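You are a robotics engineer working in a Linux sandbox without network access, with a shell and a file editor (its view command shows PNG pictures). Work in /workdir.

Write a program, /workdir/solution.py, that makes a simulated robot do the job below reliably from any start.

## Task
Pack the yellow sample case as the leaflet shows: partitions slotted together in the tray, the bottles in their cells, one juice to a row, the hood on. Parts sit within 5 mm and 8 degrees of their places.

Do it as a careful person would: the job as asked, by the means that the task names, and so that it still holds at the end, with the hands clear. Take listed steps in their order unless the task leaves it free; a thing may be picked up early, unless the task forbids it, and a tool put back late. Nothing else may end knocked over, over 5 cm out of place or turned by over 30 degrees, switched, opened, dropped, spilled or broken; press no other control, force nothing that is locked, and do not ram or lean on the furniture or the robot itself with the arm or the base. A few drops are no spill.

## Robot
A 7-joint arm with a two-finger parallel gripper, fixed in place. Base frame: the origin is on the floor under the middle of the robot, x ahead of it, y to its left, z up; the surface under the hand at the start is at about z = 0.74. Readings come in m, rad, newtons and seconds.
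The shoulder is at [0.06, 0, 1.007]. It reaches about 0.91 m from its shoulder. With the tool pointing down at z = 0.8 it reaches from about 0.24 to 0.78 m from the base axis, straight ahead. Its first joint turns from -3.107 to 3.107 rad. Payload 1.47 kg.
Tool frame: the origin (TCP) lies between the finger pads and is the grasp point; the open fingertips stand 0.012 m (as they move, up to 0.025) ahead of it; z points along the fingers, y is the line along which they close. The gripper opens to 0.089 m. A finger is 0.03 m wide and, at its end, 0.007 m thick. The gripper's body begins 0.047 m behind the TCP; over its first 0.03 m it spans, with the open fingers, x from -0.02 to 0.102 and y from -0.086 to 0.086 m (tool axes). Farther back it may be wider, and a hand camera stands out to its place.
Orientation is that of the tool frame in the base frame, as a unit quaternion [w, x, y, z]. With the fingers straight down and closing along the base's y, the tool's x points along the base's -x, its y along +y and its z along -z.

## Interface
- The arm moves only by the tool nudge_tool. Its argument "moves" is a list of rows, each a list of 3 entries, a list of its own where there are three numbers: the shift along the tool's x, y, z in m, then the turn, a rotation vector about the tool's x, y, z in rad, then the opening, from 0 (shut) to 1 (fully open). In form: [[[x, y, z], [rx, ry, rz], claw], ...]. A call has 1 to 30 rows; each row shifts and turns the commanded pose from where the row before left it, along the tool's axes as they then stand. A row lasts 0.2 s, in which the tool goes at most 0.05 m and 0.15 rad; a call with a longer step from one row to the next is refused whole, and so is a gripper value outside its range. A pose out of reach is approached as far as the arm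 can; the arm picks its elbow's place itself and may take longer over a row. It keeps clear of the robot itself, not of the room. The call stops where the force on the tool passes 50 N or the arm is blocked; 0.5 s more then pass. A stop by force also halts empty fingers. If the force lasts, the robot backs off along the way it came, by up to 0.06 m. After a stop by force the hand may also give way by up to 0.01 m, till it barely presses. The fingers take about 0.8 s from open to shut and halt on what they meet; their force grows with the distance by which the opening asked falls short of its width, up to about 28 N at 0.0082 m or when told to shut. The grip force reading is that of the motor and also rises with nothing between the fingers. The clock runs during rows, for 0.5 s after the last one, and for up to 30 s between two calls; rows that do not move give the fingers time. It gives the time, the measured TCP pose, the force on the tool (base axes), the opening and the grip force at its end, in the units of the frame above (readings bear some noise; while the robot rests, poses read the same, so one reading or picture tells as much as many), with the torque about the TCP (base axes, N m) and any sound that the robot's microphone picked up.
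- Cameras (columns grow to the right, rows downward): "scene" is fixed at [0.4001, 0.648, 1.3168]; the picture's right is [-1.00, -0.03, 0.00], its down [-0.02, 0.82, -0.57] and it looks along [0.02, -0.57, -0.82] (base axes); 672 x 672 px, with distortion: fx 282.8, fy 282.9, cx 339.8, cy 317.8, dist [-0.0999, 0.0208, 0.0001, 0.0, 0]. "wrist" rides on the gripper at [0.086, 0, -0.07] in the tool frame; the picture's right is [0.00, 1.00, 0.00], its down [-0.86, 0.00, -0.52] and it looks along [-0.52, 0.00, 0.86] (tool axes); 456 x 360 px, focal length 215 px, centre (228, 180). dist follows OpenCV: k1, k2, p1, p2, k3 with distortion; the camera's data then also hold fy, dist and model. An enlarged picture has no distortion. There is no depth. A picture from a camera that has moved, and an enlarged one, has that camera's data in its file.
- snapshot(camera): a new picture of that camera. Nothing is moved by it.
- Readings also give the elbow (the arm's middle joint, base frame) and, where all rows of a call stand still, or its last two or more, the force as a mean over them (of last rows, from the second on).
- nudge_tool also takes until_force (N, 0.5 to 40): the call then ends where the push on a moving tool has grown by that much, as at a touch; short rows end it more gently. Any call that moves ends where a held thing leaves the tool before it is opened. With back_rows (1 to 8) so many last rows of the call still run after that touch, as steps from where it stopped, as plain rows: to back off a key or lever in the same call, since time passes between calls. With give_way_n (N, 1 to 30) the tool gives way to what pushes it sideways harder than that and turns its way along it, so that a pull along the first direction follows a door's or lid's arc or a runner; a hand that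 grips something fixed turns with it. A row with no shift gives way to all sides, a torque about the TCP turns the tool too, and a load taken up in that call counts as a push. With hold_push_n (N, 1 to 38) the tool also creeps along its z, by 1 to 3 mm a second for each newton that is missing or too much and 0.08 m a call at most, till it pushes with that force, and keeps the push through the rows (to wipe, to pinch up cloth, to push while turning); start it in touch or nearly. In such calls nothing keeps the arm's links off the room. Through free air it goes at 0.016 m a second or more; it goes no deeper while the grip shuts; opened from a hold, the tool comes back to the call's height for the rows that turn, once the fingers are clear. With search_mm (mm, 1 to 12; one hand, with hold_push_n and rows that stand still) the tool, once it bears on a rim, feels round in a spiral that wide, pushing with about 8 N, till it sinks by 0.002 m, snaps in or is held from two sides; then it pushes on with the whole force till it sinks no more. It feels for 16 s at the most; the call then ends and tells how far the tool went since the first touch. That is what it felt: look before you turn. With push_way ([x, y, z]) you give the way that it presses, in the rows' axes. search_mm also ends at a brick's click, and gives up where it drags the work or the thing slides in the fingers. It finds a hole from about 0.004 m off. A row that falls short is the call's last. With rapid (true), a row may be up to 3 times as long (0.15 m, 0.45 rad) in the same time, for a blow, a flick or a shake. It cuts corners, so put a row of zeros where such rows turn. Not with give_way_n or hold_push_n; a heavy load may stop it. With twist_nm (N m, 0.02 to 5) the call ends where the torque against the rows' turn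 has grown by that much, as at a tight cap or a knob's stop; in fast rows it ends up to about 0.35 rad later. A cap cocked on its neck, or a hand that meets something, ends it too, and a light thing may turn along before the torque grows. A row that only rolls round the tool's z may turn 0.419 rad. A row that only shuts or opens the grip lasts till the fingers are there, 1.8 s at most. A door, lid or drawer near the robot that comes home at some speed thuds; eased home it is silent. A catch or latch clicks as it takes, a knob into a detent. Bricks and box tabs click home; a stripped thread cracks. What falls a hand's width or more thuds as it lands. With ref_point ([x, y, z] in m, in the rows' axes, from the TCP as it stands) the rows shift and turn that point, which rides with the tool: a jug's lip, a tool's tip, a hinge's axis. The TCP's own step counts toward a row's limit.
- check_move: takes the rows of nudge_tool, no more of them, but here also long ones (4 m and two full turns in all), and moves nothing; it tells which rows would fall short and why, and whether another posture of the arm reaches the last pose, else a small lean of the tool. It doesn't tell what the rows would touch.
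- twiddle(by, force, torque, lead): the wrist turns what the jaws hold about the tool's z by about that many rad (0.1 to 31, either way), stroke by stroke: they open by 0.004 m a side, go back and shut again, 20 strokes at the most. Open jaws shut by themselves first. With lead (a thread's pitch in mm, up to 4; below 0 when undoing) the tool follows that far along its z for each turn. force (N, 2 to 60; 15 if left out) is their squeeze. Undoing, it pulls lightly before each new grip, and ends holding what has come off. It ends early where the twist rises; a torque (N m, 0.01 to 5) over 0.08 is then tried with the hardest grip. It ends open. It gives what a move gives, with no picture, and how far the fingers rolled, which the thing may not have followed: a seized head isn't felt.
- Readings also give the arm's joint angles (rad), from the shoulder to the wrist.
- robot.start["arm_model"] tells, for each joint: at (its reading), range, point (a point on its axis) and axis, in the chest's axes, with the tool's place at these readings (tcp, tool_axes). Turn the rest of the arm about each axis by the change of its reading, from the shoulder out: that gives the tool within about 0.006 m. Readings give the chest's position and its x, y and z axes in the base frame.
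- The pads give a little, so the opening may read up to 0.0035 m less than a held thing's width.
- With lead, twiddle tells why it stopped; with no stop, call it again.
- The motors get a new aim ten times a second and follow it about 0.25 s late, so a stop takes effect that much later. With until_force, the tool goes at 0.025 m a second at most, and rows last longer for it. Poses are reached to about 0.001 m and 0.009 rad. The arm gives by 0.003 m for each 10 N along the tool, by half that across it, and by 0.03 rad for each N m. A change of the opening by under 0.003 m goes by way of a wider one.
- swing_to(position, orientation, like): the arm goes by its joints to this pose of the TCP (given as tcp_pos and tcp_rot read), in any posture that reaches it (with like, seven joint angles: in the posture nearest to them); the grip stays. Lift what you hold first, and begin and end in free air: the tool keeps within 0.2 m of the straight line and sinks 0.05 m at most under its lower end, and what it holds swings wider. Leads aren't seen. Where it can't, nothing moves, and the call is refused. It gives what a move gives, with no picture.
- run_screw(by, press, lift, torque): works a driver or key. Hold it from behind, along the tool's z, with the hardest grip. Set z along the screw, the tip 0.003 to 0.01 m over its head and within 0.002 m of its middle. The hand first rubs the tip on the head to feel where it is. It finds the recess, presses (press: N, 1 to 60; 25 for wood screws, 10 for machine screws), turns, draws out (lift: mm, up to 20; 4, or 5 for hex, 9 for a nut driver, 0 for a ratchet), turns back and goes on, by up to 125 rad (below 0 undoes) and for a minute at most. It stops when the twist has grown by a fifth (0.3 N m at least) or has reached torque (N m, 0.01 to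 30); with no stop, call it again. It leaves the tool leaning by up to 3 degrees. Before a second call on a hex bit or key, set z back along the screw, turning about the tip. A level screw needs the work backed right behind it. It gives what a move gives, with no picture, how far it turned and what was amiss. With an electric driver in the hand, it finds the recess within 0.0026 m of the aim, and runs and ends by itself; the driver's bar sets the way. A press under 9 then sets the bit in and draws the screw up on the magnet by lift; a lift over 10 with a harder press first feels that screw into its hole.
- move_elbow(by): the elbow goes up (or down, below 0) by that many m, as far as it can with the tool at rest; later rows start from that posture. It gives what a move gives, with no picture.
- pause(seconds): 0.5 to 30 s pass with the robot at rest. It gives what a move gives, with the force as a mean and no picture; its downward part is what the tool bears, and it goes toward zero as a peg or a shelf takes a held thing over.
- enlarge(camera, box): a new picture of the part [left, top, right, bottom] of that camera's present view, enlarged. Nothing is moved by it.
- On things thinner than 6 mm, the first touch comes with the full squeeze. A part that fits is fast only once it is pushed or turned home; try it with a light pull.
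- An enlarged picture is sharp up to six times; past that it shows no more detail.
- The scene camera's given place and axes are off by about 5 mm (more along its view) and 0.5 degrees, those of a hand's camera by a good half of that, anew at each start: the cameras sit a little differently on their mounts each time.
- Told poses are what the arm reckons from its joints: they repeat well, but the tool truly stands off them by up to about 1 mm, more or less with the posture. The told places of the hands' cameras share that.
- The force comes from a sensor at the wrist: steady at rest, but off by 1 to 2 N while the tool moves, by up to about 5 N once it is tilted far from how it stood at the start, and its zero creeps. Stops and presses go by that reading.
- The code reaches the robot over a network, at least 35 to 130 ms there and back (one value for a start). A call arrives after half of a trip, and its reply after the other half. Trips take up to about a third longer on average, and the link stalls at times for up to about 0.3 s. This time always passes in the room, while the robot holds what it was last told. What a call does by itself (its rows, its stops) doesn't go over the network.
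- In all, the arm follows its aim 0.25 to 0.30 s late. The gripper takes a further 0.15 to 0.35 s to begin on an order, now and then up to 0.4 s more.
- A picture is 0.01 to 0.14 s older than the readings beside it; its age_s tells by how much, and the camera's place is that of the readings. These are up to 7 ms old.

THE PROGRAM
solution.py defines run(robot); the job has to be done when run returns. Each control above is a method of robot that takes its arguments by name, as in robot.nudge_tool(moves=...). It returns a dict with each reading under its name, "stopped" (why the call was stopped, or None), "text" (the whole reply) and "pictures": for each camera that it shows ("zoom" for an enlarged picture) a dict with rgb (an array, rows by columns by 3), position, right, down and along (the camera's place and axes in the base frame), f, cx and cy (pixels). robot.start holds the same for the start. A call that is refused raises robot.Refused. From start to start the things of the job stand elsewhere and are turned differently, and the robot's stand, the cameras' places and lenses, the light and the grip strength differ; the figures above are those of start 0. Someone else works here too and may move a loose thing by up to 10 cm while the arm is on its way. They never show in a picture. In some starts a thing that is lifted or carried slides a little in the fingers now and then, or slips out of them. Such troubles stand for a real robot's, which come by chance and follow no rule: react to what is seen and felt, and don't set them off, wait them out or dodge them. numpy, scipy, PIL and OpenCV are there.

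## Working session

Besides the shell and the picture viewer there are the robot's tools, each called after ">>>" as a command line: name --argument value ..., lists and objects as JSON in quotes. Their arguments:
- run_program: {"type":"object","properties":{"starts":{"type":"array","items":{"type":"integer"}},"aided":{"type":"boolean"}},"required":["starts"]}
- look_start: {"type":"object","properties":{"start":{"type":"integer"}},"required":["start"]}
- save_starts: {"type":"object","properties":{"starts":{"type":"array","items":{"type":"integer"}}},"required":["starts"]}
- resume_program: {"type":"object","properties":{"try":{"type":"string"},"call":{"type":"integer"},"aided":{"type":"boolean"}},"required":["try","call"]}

Start 0 reads:
time: 0.0
tcp_pos: [0.4352, 0.1391, 1.0522]
tcp_rot: [0.001, 0.001, 1.0, 0.001]
ft_force: [0.0, 0.0, 0.0]
ft_torque: [0.0, 0.0, 0.0]
grip_width: 0.0888
grip_force: 0.0
joint angles: [1.546, -0.534, -0.941, 2.054, -0.429, 1.435, -2.4]
elbow: [0.099, -0.1241, 1.2749]
chest position: [0.0, 0.0, 1.0072]
chest axes: [[1.0, 0.0, 0.0], [0.0, 1.0, 0.0], [0.0, 0.0, 1.0]]
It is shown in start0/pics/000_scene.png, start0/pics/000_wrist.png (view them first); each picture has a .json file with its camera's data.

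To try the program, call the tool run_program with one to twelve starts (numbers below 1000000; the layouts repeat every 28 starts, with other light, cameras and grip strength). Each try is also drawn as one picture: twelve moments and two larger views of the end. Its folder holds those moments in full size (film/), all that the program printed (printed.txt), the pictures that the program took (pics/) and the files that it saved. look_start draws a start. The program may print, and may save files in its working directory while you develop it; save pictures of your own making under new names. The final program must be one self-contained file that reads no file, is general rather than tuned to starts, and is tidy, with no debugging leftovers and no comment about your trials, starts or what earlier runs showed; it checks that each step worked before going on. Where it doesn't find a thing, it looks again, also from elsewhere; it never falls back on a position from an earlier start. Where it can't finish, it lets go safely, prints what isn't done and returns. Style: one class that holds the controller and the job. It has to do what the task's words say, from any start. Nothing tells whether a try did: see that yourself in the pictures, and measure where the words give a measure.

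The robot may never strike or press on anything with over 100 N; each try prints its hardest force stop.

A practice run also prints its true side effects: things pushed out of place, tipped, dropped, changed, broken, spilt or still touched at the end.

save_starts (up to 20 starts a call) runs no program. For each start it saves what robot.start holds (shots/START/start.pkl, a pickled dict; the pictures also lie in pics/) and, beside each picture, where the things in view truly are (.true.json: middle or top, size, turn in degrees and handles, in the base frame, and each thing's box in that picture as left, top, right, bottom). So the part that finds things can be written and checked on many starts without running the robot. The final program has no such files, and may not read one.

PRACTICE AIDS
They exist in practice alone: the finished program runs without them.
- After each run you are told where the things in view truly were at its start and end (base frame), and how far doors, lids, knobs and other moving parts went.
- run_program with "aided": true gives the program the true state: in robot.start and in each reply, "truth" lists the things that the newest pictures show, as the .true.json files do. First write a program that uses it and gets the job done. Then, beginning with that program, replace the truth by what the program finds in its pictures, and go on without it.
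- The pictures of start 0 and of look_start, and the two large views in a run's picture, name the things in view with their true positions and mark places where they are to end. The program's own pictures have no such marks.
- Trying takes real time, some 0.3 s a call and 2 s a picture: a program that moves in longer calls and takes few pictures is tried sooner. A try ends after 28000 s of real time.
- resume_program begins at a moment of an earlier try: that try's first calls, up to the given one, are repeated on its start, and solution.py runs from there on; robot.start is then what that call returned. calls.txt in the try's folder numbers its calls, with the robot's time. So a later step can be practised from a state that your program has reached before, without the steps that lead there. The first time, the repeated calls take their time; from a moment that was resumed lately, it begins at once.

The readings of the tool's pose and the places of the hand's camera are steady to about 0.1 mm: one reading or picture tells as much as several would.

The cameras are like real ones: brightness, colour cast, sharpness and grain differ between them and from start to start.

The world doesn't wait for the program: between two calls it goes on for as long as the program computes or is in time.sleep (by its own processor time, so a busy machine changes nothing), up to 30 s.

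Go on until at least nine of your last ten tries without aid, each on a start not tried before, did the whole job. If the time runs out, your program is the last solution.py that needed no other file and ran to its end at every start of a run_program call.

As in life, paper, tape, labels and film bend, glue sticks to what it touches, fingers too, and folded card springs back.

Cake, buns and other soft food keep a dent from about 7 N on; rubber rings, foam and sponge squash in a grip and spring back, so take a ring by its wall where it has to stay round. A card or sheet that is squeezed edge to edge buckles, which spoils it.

```bash
cd /workdir; ls -laR . | head -50; cat start0/pics/*.json; nproc; free -g; python3 -c "import numpy, scipy, cv2, PIL; print(numpy.__version__, scipy.__version__, cv2.__version__, PIL.__version__)"; python3 --version
```

```text
.:
total 16
drwxr-xr-x  4 agent agent 4096 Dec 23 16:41 .
drwxr-xr-x 22 root  root  4096 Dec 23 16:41 ..
drwxr-xr-x  2 agent agent 4096 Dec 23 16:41 pics
drwxr-xr-x  3 agent agent 4096 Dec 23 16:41 start0

./pics:
total 8
drwxr-xr-x 2 agent agent 4096 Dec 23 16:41 .
drwxr-xr-x 4 agent agent 4096 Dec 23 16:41 ..

./start0:
total 12
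drwxr-xr-x 3 agent agent 4096 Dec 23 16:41 .
drwxr-xr-x 4 agent agent 4096 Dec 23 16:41 ..
drwxr-xr-x 2 agent agent 4096 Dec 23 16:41 pics

./start0/pics:
total 772
drwxr-xr-x 2 agent agent   4096 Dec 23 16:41 .
drwxr-xr-x 3 agent agent   4096 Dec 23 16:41 ..
-rw-r--r-- 1 agent agent    272 Jan  1  1970 000_scene.json
-rw-r--r-- 1 agent agent 530569 Jan  1  1970 000_scene.png
-rw-r--r-- 1 agent agent    195 Jan  1  1970 000_wrist.json
-rw-r--r-- 1 agent agent 239872 Jan  1  1970 000_wrist.png
{"position": [0.4001, 0.648, 1.3168], "right": [-0.9996, -0.0283, 0.0], "down": [-0.0233, 0.8226, -0.5681], "along": [0.0161, -0.5678, -0.823], "f": 282.8, "cx": 339.8, "cy": 317.8, "fy": 282.9, "dist": [-0.0999, 0.0208, 0.0001, 0.0, 0], "model": "radial", "age_s": 0.103}{"position": [0.3488, 0.1388, 1.1224], "right": [0.0007, 1.0, 0.0009], "down": [0.8544, -0.0011, 0.5196], "along": [0.5196, 0.0004, -0.8544], "f": 215.4, "cx": 228.0, "cy": 180.0, "age_s": 0.025}2
               total        used        free      shared  buff/cache   available
Mem:               3           0           3           0           0           3
Swap:              0           0           0
2.3.5 1.16.1 4.12.0 12.3.0
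Python 3.13.15
```

View /workdir/start0/pics/000_scene.png

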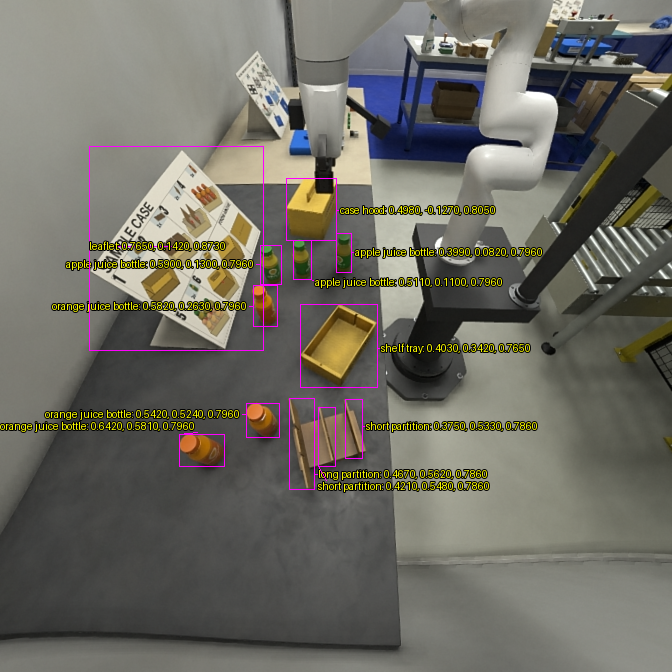

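View /workdir/start0/pics/000_wrist.png

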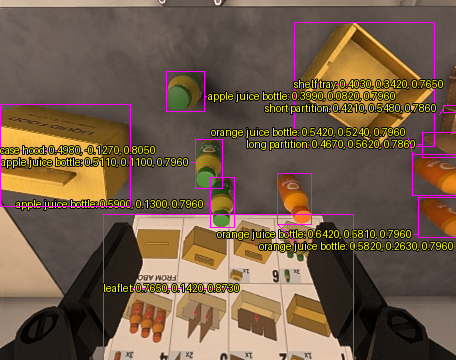

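>>> save_starts --starts '[0,1,2,3,4,5,6,7,8,9,10,11,12,13]'

```text
shots/0: start.pkl, pics/000_scene.true.json, pics/000_wrist.true.json
shots/1: start.pkl, pics/000_scene.true.json, pics/000_wrist.true.json
shots/2: start.pkl, pics/000_scene.true.json, pics/000_wrist.true.json
shots/3: start.pkl, pics/000_scene.true.json, pics/000_wrist.true.json
shots/4: start.pkl, pics/000_scene.true.json, pics/000_wrist.true.json
shots/5: start.pkl, pics/000_scene.true.json, pics/000_wrist.true.json
shots/6: start.pkl, pics/000_scene.true.json, pics/000_wrist.true.json
shots/7: start.pkl, pics/000_scene.true.json, pics/000_wrist.true.json
shots/8: start.pkl, pics/000_scene.true.json, pics/000_wrist.true.json
shots/9: start.pkl, pics/000_scene.true.json, pics/000_wrist.true.json
shots/10: start.pkl, pics/000_scene.true.json, pics/000_wrist.true.json
shots/11: start.pkl, pics/000_scene.true.json, pics/000_wrist.true.json
shots/12: start.pkl, pics/000_scene.true.json, pics/000_wrist.true.json
shots/13: start.pkl, pics/000_scene.true.json, pics/000_wrist.true.json
```

>>> look_start --start 1

```text
time: 0.0
tcp_pos: [0.2655, 0.315, 1.0586]
tcp_rot: [-0.001, 0.0, 1.0, 0.0]
ft_force: [0.0, 0.0, 0.0]
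ft_torque: [0.0, 0.0, 0.0]
grip_width: 0.0888
grip_force: 0.2
joint angles: [0.99, -0.347, 0.002, 2.126, 0.002, 1.363, -2.15]
elbow: [0.0322, -0.042, 1.3]
chest position: [-0.0, -0.0001, 1.0069]
chest axes: [[1.0, -0.0002, 0.0], [0.0002, 1.0, 0.0], [0.0, 0.0, 1.0]]
pictures: runs/002_start1/pics/000_scene.png, runs/002_start1/pics/000_wrist.png
```

```bash
cd /workdir; ls -R shots/0 runs; cat shots/0/pics/000_scene.true.json; echo; cat shots/1/pics/000_scene.true.json; echo; python3 -c "
import pickle
d=pickle.load(open('shots/0/start.pkl','rb'))
for k,v in d.items():
    if k=='pictures':
        for c,p in v.items(): print(c,{a:(b if a!='rgb' else b.shape) for a,b in p.items()})
    else: print(k,':',v)
"
```

```text
runs:
002_start1

runs/002_start1:
pics

runs/002_start1/pics:
000_scene.json
000_scene.png
000_wrist.json
000_wrist.png

shots/0:
pics
start.pkl

shots/0/pics:
000_scene.json
000_scene.png
000_scene.true.json
000_wrist.json
000_wrist.png
000_wrist.true.json
{"time_s": 0.0, "things": [{"name": "shelf tray", "centre": [0.403, 0.342, 0.765], "size": [0.158, 0.1, 0.05], "yaw": 60.0, "tilt": 0, "foot_top_z": [0.74, 0.79], "box": [300, 304, 377, 387]}, {"name": "long partition", "centre": [0.467, 0.562, 0.786], "size": [0.15, 0.003, 0.08], "yaw": -73.0, "tilt": 2, "foot_top_z": [0.746, 0.826], "box": [289, 398, 314, 489]}, {"name": "short partition", "centre": [0.375, 0.533, 0.786], "size": [0.092, 0.003, 0.08], "yaw": -73.0, "tilt": 2, "foot_top_z": [0.746, 0.826], "box": [345, 399, 362, 458]}, {"name": "short partition", "centre": [0.421, 0.548, 0.786], "size": [0.092, 0.003, 0.08], "yaw": -73.0, "tilt": 2, "foot_top_z": [0.746, 0.826], "box": [318, 407, 335, 466]}, {"name": "orange juice bottle", "centre": [0.642, 0.581, 0.796], "size": [0.042, 0.042, 0.112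], "yaw": 164.0, "tilt": 0, "foot_top_z": [0.74, 0.852], "box": [179, 434, 224, 466]}, {"name": "orange juice bottle", "centre": [0.582, 0.263, 0.796], "size": [0.042, 0.042, 0.112], "yaw": 8.0, "tilt": 0, "foot_top_z": [0.74, 0.852], "box": [253, 285, 277, 326]}, {"name": "orange juice bottle", "centre": [0.542, 0.524, 0.796], "size": [0.042, 0.042, 0.112], "yaw": -170.0, "tilt": 0, "foot_top_z": [0.74, 0.852], "box": [246, 403, 279, 437]}, {"name": "apple juice bottle", "centre": [0.399, 0.082, 0.796], "size": [0.042, 0.042, 0.112], "yaw": -124.0, "tilt": 0, "foot_top_z": [0.74, 0.852], "box": [336, 233, 351, 272]}, {"name": "apple juice bottle", "centre": [0.59, 0.13, 0.796], "size": [0.042, 0.042, 0.112], "yaw": -64.0, "tilt": 0, "foot_top_z": [0.74, 0.852], "box": [260, 245, 281, 284]}, {"name": "apple juice bottle", "centre": [0.511, 0.11, 0.796], "size": [0.042, 0.042, 0.112], "yaw": 177.0, "tilt": 0, "foot_top_z": [0.74, 0.852], "box": [293, 240, 311, 279]}, {"name": "case hood", "centre": [0.498, -0.127, 0.805], "size": [0.167, 0.108, 0.131], "yaw": 78.0, "tilt": 0, "foot_top_z": [0.74, 0.871], "box": [286, 178, 336, 240]}, {"name": "leaflet", "centre": [0.765, 0.142, 0.873], "size": [0.42, 0.193, 0.265], "yaw": -91.0, "tilt": 0, "foot_top_z": [0.74, 1.005], "box": [89, 146, 263, 350]}]}
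{"time_s": 0.0, "things": [{"name": "shelf tray", "centre": [0.353, 0.504, 0.765], "size": [0.158, 0.1, 0.05], "yaw": -52.0, "tilt": 0, "foot_top_z": [0.74, 0.79], "box": [316, 390, 419, 481]}, {"name": "long partition", "centre": [0.173, 0.758, 0.786], "size": [0.15, 0.003, 0.08], "yaw": -43.0, "tilt": 2, "foot_top_z": [0.746, 0.826], "box": [480, 490, 600, 538]}, {"name": "short partition", "centre": [0.108, 0.687, 0.786], "size": [0.092, 0.003, 0.08], "yaw": -43.0, "tilt": 2, "foot_top_z": [0.746, 0.826], "box": [498, 442, 576, 465]}, {"name": "short partition", "centre": [0.14, 0.722, 0.786], "size": [0.092, 0.003, 0.08], "yaw": -43.0, "tilt": 2, "foot_top_z": [0.746, 0.826], "box": [497, 467, 579, 497]}, {"name": "orange juice bottle", "centre": [0.475, 0.371, 0.796], "size": [0.042, 0.042, 0.112], "yaw": 122.0, "tilt": 0, "foot_top_z": [0.74, 0.852], "box": [257, 388, 289, 416]}, {"name": "orange juice bottle", "centre": [0.201, 0.486, 0.796], "size": [0.042, 0.042, 0.112], "yaw": 94.0, "tilt": 0, "foot_top_z": [0.74, 0.852], "box": [414, 368, 450, 399]}, {"name": "orange juice bottle", "centre": [0.106, 0.553, 0.796], "size": [0.042, 0.042, 0.112], "yaw": -49.0, "tilt": 0, "foot_top_z": [0.74, 0.852], "box": [469, 373, 516, 403]}, {"name": "apple juice bottle", "centre": [0.325, 0.377, 0.796], "size": [0.042, 0.042, 0.112], "yaw": 63.0, "tilt": 0, "foot_top_z": [0.74, 0.852], "box": [335, 350, 357, 382]}, {"name": "apple juice bottle", "centre": [0.181, 0.569, 0.796], "size": [0.042, 0.042, 0.112], "yaw": 26.0, "tilt": 0, "foot_top_z": [0.74, 0.852], "box": [446, 403, 490, 430]}, {"name": "apple juice bottle", "centre": [0.309, 0.671, 0.796], "size": [0.042, 0.042, 0.112], "yaw": -132.0, "tilt": 0, "foot_top_z": [0.74, 0.852], "box": [421, 491, 468, 533]}, {"name":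 "case hood", "centre": [0.598, 0.271, 0.805], "size": [0.167, 0.108, 0.131], "yaw": -4.0, "tilt": 0, "foot_top_z": [0.74, 0.871], "box": [134, 335, 252, 435]}]}
stopped : None
text : time: 0.0
tcp_pos: [0.4352, 0.1391, 1.0522]
tcp_rot: [0.001, 0.001, 1.0, 0.001]
ft_force: [0.0, 0.0, 0.0]
ft_torque: [0.0, 0.0, 0.0]
grip_width: 0.0888
grip_force: 0.0
joint angles: [1.546, -0.534, -0.941, 2.054, -0.429, 1.435, -2.4]
elbow: [0.099, -0.1241, 1.2749]
chest position: [0.0, 0.0, 1.0072]
chest axes: [[1.0, 0.0, 0.0], [0.0, 1.0, 0.0], [0.0, 0.0, 1.0]]
time : 0.0
tcp_pos : [0.4352, 0.1391, 1.0522]
tcp_rot : [0.001, 0.001, 1.0, 0.001]
ft_force : [0.0, 0.0, 0.0]
ft_torque : [0.0, 0.0, 0.0]
grip_width : 0.0888
grip_force : 0.0
joint angles : [1.546, -0.534, -0.941, 2.054, -0.429, 1.435, -2.4]
elbow : [0.099, -0.1241, 1.2749]
chest position : [0.0, 0.0, 1.0072]
chest axes : [[1.0, 0.0, 0.0], [0.0, 1.0, 0.0], [0.0, 0.0, 1.0]]
scene {'position': array([0.4001, 0.648 , 1.3168]), 'right': array([-0.9996, -0.0283,  0.    ]), 'down': array([-0.0233,  0.8226, -0.5681]), 'along': array([ 0.0161, -0.5678, -0.823 ]), 'f': 282.8, 'cx': 339.8, 'cy': 317.8, 'fy': 282.9, 'dist': array([-0.0999,  0.0208,  0.0001,  0.    ,  0.    ]), 'model': 'radial', 'age_s': 0.103, 'rgb': (672, 672, 3)}
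wrist {'position': array([0.3488, 0.1388, 1.1224]), 'right': array([7.e-04, 1.e+00, 9.e-04]), 'down': array([ 0.8544, -0.0011,  0.5196]), 'along': array([ 5.196e-01,  4.000e-04, -8.544e-01]), 'f': 215.4, 'cx': 228.0, 'cy': 180.0, 'age_s': 0.025, 'rgb': (360, 456, 3)}
arm_model : {'at': [1.54636, -0.53494, -0.94073, 2.05425, -0.42865, 1.43484, -2.4], 'range': [[-3.05433, 3.05433], [-2.02458, 2.05949], [-3.05433, 3.05433], [-0.05236, 3.15905], [-3.05433, 3.05433], [-1.65806, 3.10669], [-3.05433, 3.05433]], 'point': [[0.06, 0.0, 0.0], [0.06, 0.0, 0.0], [0.0564, -0.1493, 0.2521], [0.0994, -0.1237, 0.2678], [0.3788, 0.0877, 0.2918], [0.3788, 0.0877, 0.2918], [0.435, 0.139, 0.1949]], 'axis': [[0.0, 0.0, 1.0], [-0.9997, 0.0244, 0.0], [-0.0124, -0.5096, 0.8603], [-0.572, 0.7093, 0.4119], [0.7319, 0.6681, -0.134], [-0.6742, 0.7386, 0.0], [0.0011, 0.001, -1.0]], 'slides': [False, False, False, False, False, False, False], 'tcp': [0.4352, 0.1391, 0.0451], 'tool_axes': [[-1.0, 0.0017, -0.0011], [0.0017, 1.0, 0.001], [0.0011, 0.001, -1.0]]}
```

View /workdir/runs/002_start1/pics/000_scene.png

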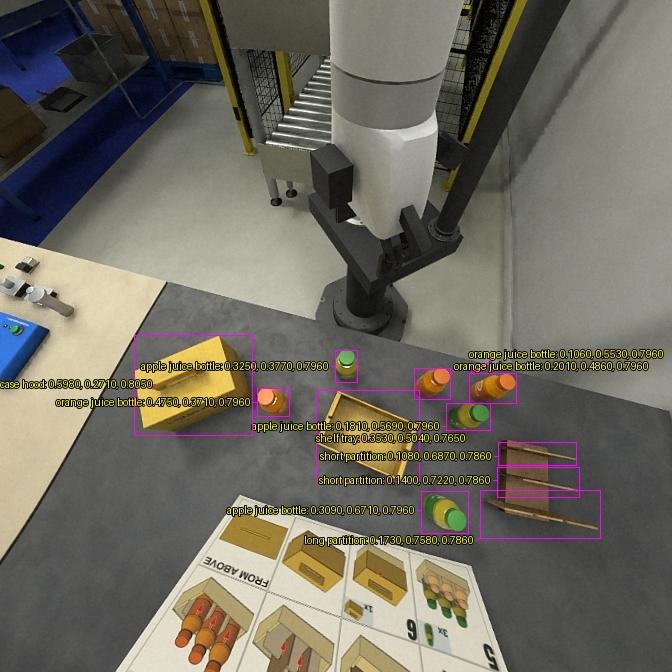

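>>> save_starts --starts '[14,15,16,17,18,19,20,21,22,23,24,25,26,27]'

```text
shots/14: start.pkl, pics/000_scene.true.json, pics/000_wrist.true.json
shots/15: start.pkl, pics/000_scene.true.json, pics/000_wrist.true.json
shots/16: start.pkl, pics/000_scene.true.json, pics/000_wrist.true.json
shots/17: start.pkl, pics/000_scene.true.json, pics/000_wrist.true.json
shots/18: start.pkl, pics/000_scene.true.json, pics/000_wrist.true.json
shots/19: start.pkl, pics/000_scene.true.json, pics/000_wrist.true.json
shots/20: start.pkl, pics/000_scene.true.json, pics/000_wrist.true.json
shots/21: start.pkl, pics/000_scene.true.json, pics/000_wrist.true.json
shots/22: start.pkl, pics/000_scene.true.json, pics/000_wrist.true.json
shots/23: start.pkl, pics/000_scene.true.json, pics/000_wrist.true.json
shots/24: start.pkl, pics/000_scene.true.json, pics/000_wrist.true.json
shots/25: start.pkl, pics/000_scene.true.json, pics/000_wrist.true.json
shots/26: start.pkl, pics/000_scene.true.json, pics/000_wrist.true.json
shots/27: start.pkl, pics/000_scene.true.json, pics/000_wrist.true.json
```

```bash
cd /workdir; cat > ov.py <<'E'
import pickle, json, numpy as np, cv2, sys
ims=[]
for s in range(28):
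    try: d=pickle.load(open(f'shots/{s}/start.pkl','rb'))
    except Exception as e: continue
    sc=d['pictures']['scene']; w=d['pictures']['wrist']
    print(s, d['tcp_pos'], d['tcp_rot'], 'scene',sc['position'],sc['along'],sc['f'],sc['rgb'].shape,'wrist',w['f'],w['rgb'].shape, w.get('dist'), d['chest position'])
    ims.append((s,sc['rgb'],w['rgb']))
for k in range(0,len(ims),6):
    t=[]
    for s,a,b in ims[k:k+6]:
        a=cv2.resize(a,(560,560)).copy(); cv2.putText(a,str(s),(10,40),0,1.2,(255,0,255),2); t.append(a)
    while len(t)<6: t.append(np.zeros_like(t[0]))
    cv2.imwrite(f'pics/ov{k//6}.png',np.vstack([np.hstack(t[:3]),np.hstack(t[3:])])[:,:,::-1])
E
sleep 5; python3 ov.py
```

```text
0 [0.4352, 0.1391, 1.0522] [0.001, 0.001, 1.0, 0.001] scene [0.4001 0.648  1.3168] [ 0.0161 -0.5678 -0.823 ] 282.8 (672, 672, 3) wrist 215.4 (360, 456, 3) None [0.0, 0.0, 1.0072]
1 [0.2655, 0.315, 1.0586] [-0.001, 0.0, 1.0, 0.0] scene [0.3993 0.4987 1.3165] [-0.2093 -0.369  -0.9056] 278.8 (672, 672, 3) wrist 215.4 (360, 456, 3) None [-0.0, -0.0001, 1.0069]
2 [0.1167, 0.3914, 1.0975] [0.0, 0.0, 1.0, -0.001] scene [0.0508 0.6491 1.4764] [ 0.2301 -0.256  -0.9389] 382.3 (672, 672, 3) wrist 215.4 (360, 456, 3) None [-0.0, 0.0, 1.007]
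3 [0.4584, 0.0647, 1.0398] [-0.001, 0.003, 1.0, 0.0] scene [0.2214 0.4983 1.477 ] [ 0.3897 -0.478  -0.7872] 363.6 (672, 672, 3) wrist 215.4 (360, 456, 3) None [0.0, -0.0001, 1.0068]
4 [0.3946, 0.1555, 1.0508] [0.0, 0.001, 1.0, 0.0] scene [0.0507 0.4992 1.4764] [ 0.1898 -0.2399 -0.9521] 281.1 (672, 672, 3) wrist 215.4 (360, 456, 3) None [0.0001, -0.0, 1.007]
5 [0.4345, 0.2649, 1.0451] [0.0, 0.0, 1.0, 0.0] scene [0.2198 0.649  1.3163] [-0.0556 -0.2875 -0.9562] 272.5 (672, 672, 3) wrist 215.4 (360, 456, 3) None [0.0, -0.0001, 1.0072]
6 [0.4455, 0.1253, 1.0328] [0.001, -0.001, 1.0, 0.001] scene [0.0526 0.4974 1.3161] [ 0.4998 -0.5138 -0.6973] 353.1 (672, 672, 3) wrist 215.4 (360, 456, 3) None [0.0001, -0.0, 1.0071]
7 [0.4591, 0.0865, 1.0665] [-0.001, 0.0, 1.0, -0.003] scene [0.0513 0.4991 1.4767] [ 0.3713 -0.2752 -0.8868] 319.9 (672, 672, 3) wrist 215.4 (360, 456, 3) None [-0.0001, 0.0001, 1.0071]
8 [0.4245, 0.2793, 1.0703] [0.0, 0.0, 1.0, 0.0] scene [0.2215 0.6481 1.3172] [ 0.4315 -0.5372 -0.7247] 373.5 (672, 672, 3) wrist 215.4 (360, 456, 3) None [-0.0, 0.0, 1.0071]
9 [0.0984, 0.425, 1.054] [0.001, 0.0, 1.0, -0.002] scene [0.3991 0.4991 1.3165] [-0.2772 -0.2678 -0.9227] 280.3 (672, 672, 3) wrist 215.4 (360, 456, 3) None [0.0, 0.0, 1.0072]
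10 [0.5, -0.0306, 1.0445] [0.0, 0.0, 1.0, -0.001] scene [0.4011 0.4984 1.3169] [ 0.3184 -0.4656 -0.8257] 292.8 (672, 672, 3) wrist 215.4 (360, 456, 3) None [0.0001, 0.0001, 1.007]
11 [0.3939, 0.1307, 1.0675] [-0.001, 0.001, 1.0, 0.0] scene [0.0513 0.4993 1.4766] [ 0.3599 -0.207  -0.9098] 291.7 (672, 672, 3) wrist 215.4 (360, 456, 3) None [0.0, -0.0001, 1.007]
12 [0.4237, 0.2354, 1.0168] [0.0, 0.0, 1.0, 0.0] scene [0.0514 0.4996 1.4765] [ 0.4037 -0.0955 -0.9099] 397.0 (672, 672, 3) wrist 215.4 (360, 456, 3) None [0.0, 0.0, 1.0071]
13 [0.3892, 0.1513, 1.045] [0.0, 0.0, 1.0, 0.0] scene [0.0505 0.6484 1.4766] [ 0.1483 -0.4431 -0.8841] 309.0 (672, 672, 3) wrist 215.4 (360, 456, 3) None [0.0, -0.0002, 1.007]
14 [0.4335, -0.1616, 1.0484] [0.0, 0.0, 1.0, 0.0] scene [0.4009 0.498  1.3169] [ 0.2588 -0.5553 -0.7904] 293.1 (672, 672, 3) wrist 215.4 (360, 456, 3) None [-0.0001, -0.0002, 1.0071]
15 [0.4077, 0.2193, 1.07] [0.0, 0.0, 1.0, 0.0] scene [0.2203 0.4998 1.4762] [ 0.0846 -0.0651 -0.9943] 272.5 (672, 672, 3) wrist 215.4 (360, 456, 3) None [0.0001, -0.0, 1.007]
16 [0.0061, 0.4757, 1.0736] [0.0, 0.0, 1.0, 0.0] scene [0.2194 0.6491 1.4764] [-0.155  -0.246  -0.9568] 374.3 (672, 672, 3) wrist 215.4 (360, 456, 3) None [0.0, -0.0001, 1.007]
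17 [0.2658, 0.4308, 1.0261] [0.0, 0.0, 1.0, 0.0] scene [0.3994 0.6486 1.3165] [-0.1765 -0.3799 -0.908 ] 329.7 (672, 672, 3) wrist 215.4 (360, 456, 3) None [-0.0, 0.0, 1.007]
18 [0.4596, -0.0584, 0.9924] [0.001, 0.001, 1.0, 0.001] scene [0.4002 0.4982 1.4767] [ 0.0643 -0.5264 -0.8478] 355.1 (672, 672, 3) wrist 215.4 (360, 456, 3) None [-0.0, 0.0001, 1.0071]
19 [0.4045, 0.3486, 1.0288] [0.0, 0.001, 1.0, 0.0] scene [0.2205 0.649  1.3164] [ 0.1636 -0.2895 -0.9431] 272.5 (672, 672, 3) wrist 215.4 (360, 456, 3) None [-0.0, 0.0001, 1.0071]
20 [0.378, 0.1026, 1.1001] [0.0, 0.0, 1.0, 0.0] scene [0.0514 0.499  1.4767] [ 0.3767 -0.2704 -0.886 ] 326.3 (672, 672, 3) wrist 215.4 (360, 456, 3) None [-0.0002, -0.0001, 1.007]
21 [0.4332, 0.2819, 1.0275] [0.0, 0.0, 1.0, 0.0] scene [ 0.052  -0.4977  1.478 ] [ 0.5651  0.6376 -0.5236] 335.4 (672, 672, 3) wrist 215.4 (360, 456, 3) None [-0.0002, 0.0001, 1.007]
22 [0.0828, 0.4733, 1.0575] [0.0, 0.0, 1.0, 0.0] scene [0.3988 0.4996 1.3165] [-0.3199 -0.1393 -0.9372] 272.5 (672, 672, 3) wrist 215.4 (360, 456, 3) None [-0.0, 0.0001, 1.0071]
23 [0.4507, -0.1065, 1.0564] [0.0, 0.0, 1.0, 0.0] scene [0.401  0.6477 1.3172] [ 0.2874 -0.6284 -0.7229] 308.8 (672, 672, 3) wrist 215.4 (360, 456, 3) None [-0.0, -0.0001, 1.0072]
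24 [0.3659, 0.1651, 1.0815] [0.0, 0.001, 1.0, 0.001] scene [0.4003 0.4992 1.4763] [ 0.1059 -0.2169 -0.9704] 371.6 (672, 672, 3) wrist 215.4 (360, 456, 3) None [0.0001, -0.0001, 1.0069]
25 [0.4191, 0.0979, 1.0125] [0.0, 0.001, 1.0, 0.0] scene [0.4002 0.4987 1.4764] [ 0.0579 -0.3694 -0.9275] 356.2 (672, 672, 3) wrist 215.4 (360, 456, 3) None [-0.0, -0.0001, 1.0069]
26 [0.4804, 0.0833, 1.0552] [0.0, 0.0, 1.0, 0.0] scene [0.2213 0.4997 1.4765] [ 0.3529 -0.0926 -0.9311] 287.7 (672, 672, 3) wrist 215.4 (360, 456, 3) None [-0.0, -0.0002, 1.007]
27 [0.1784, 0.391, 1.0765] [0.001, -0.001, 1.0, 0.001] scene [0.3993 0.4997 1.4763] [-0.1977 -0.0993 -0.9752] 374.1 (672, 672, 3) wrist 215.4 (360, 456, 3) None [0.0, 0.0, 1.007]
```

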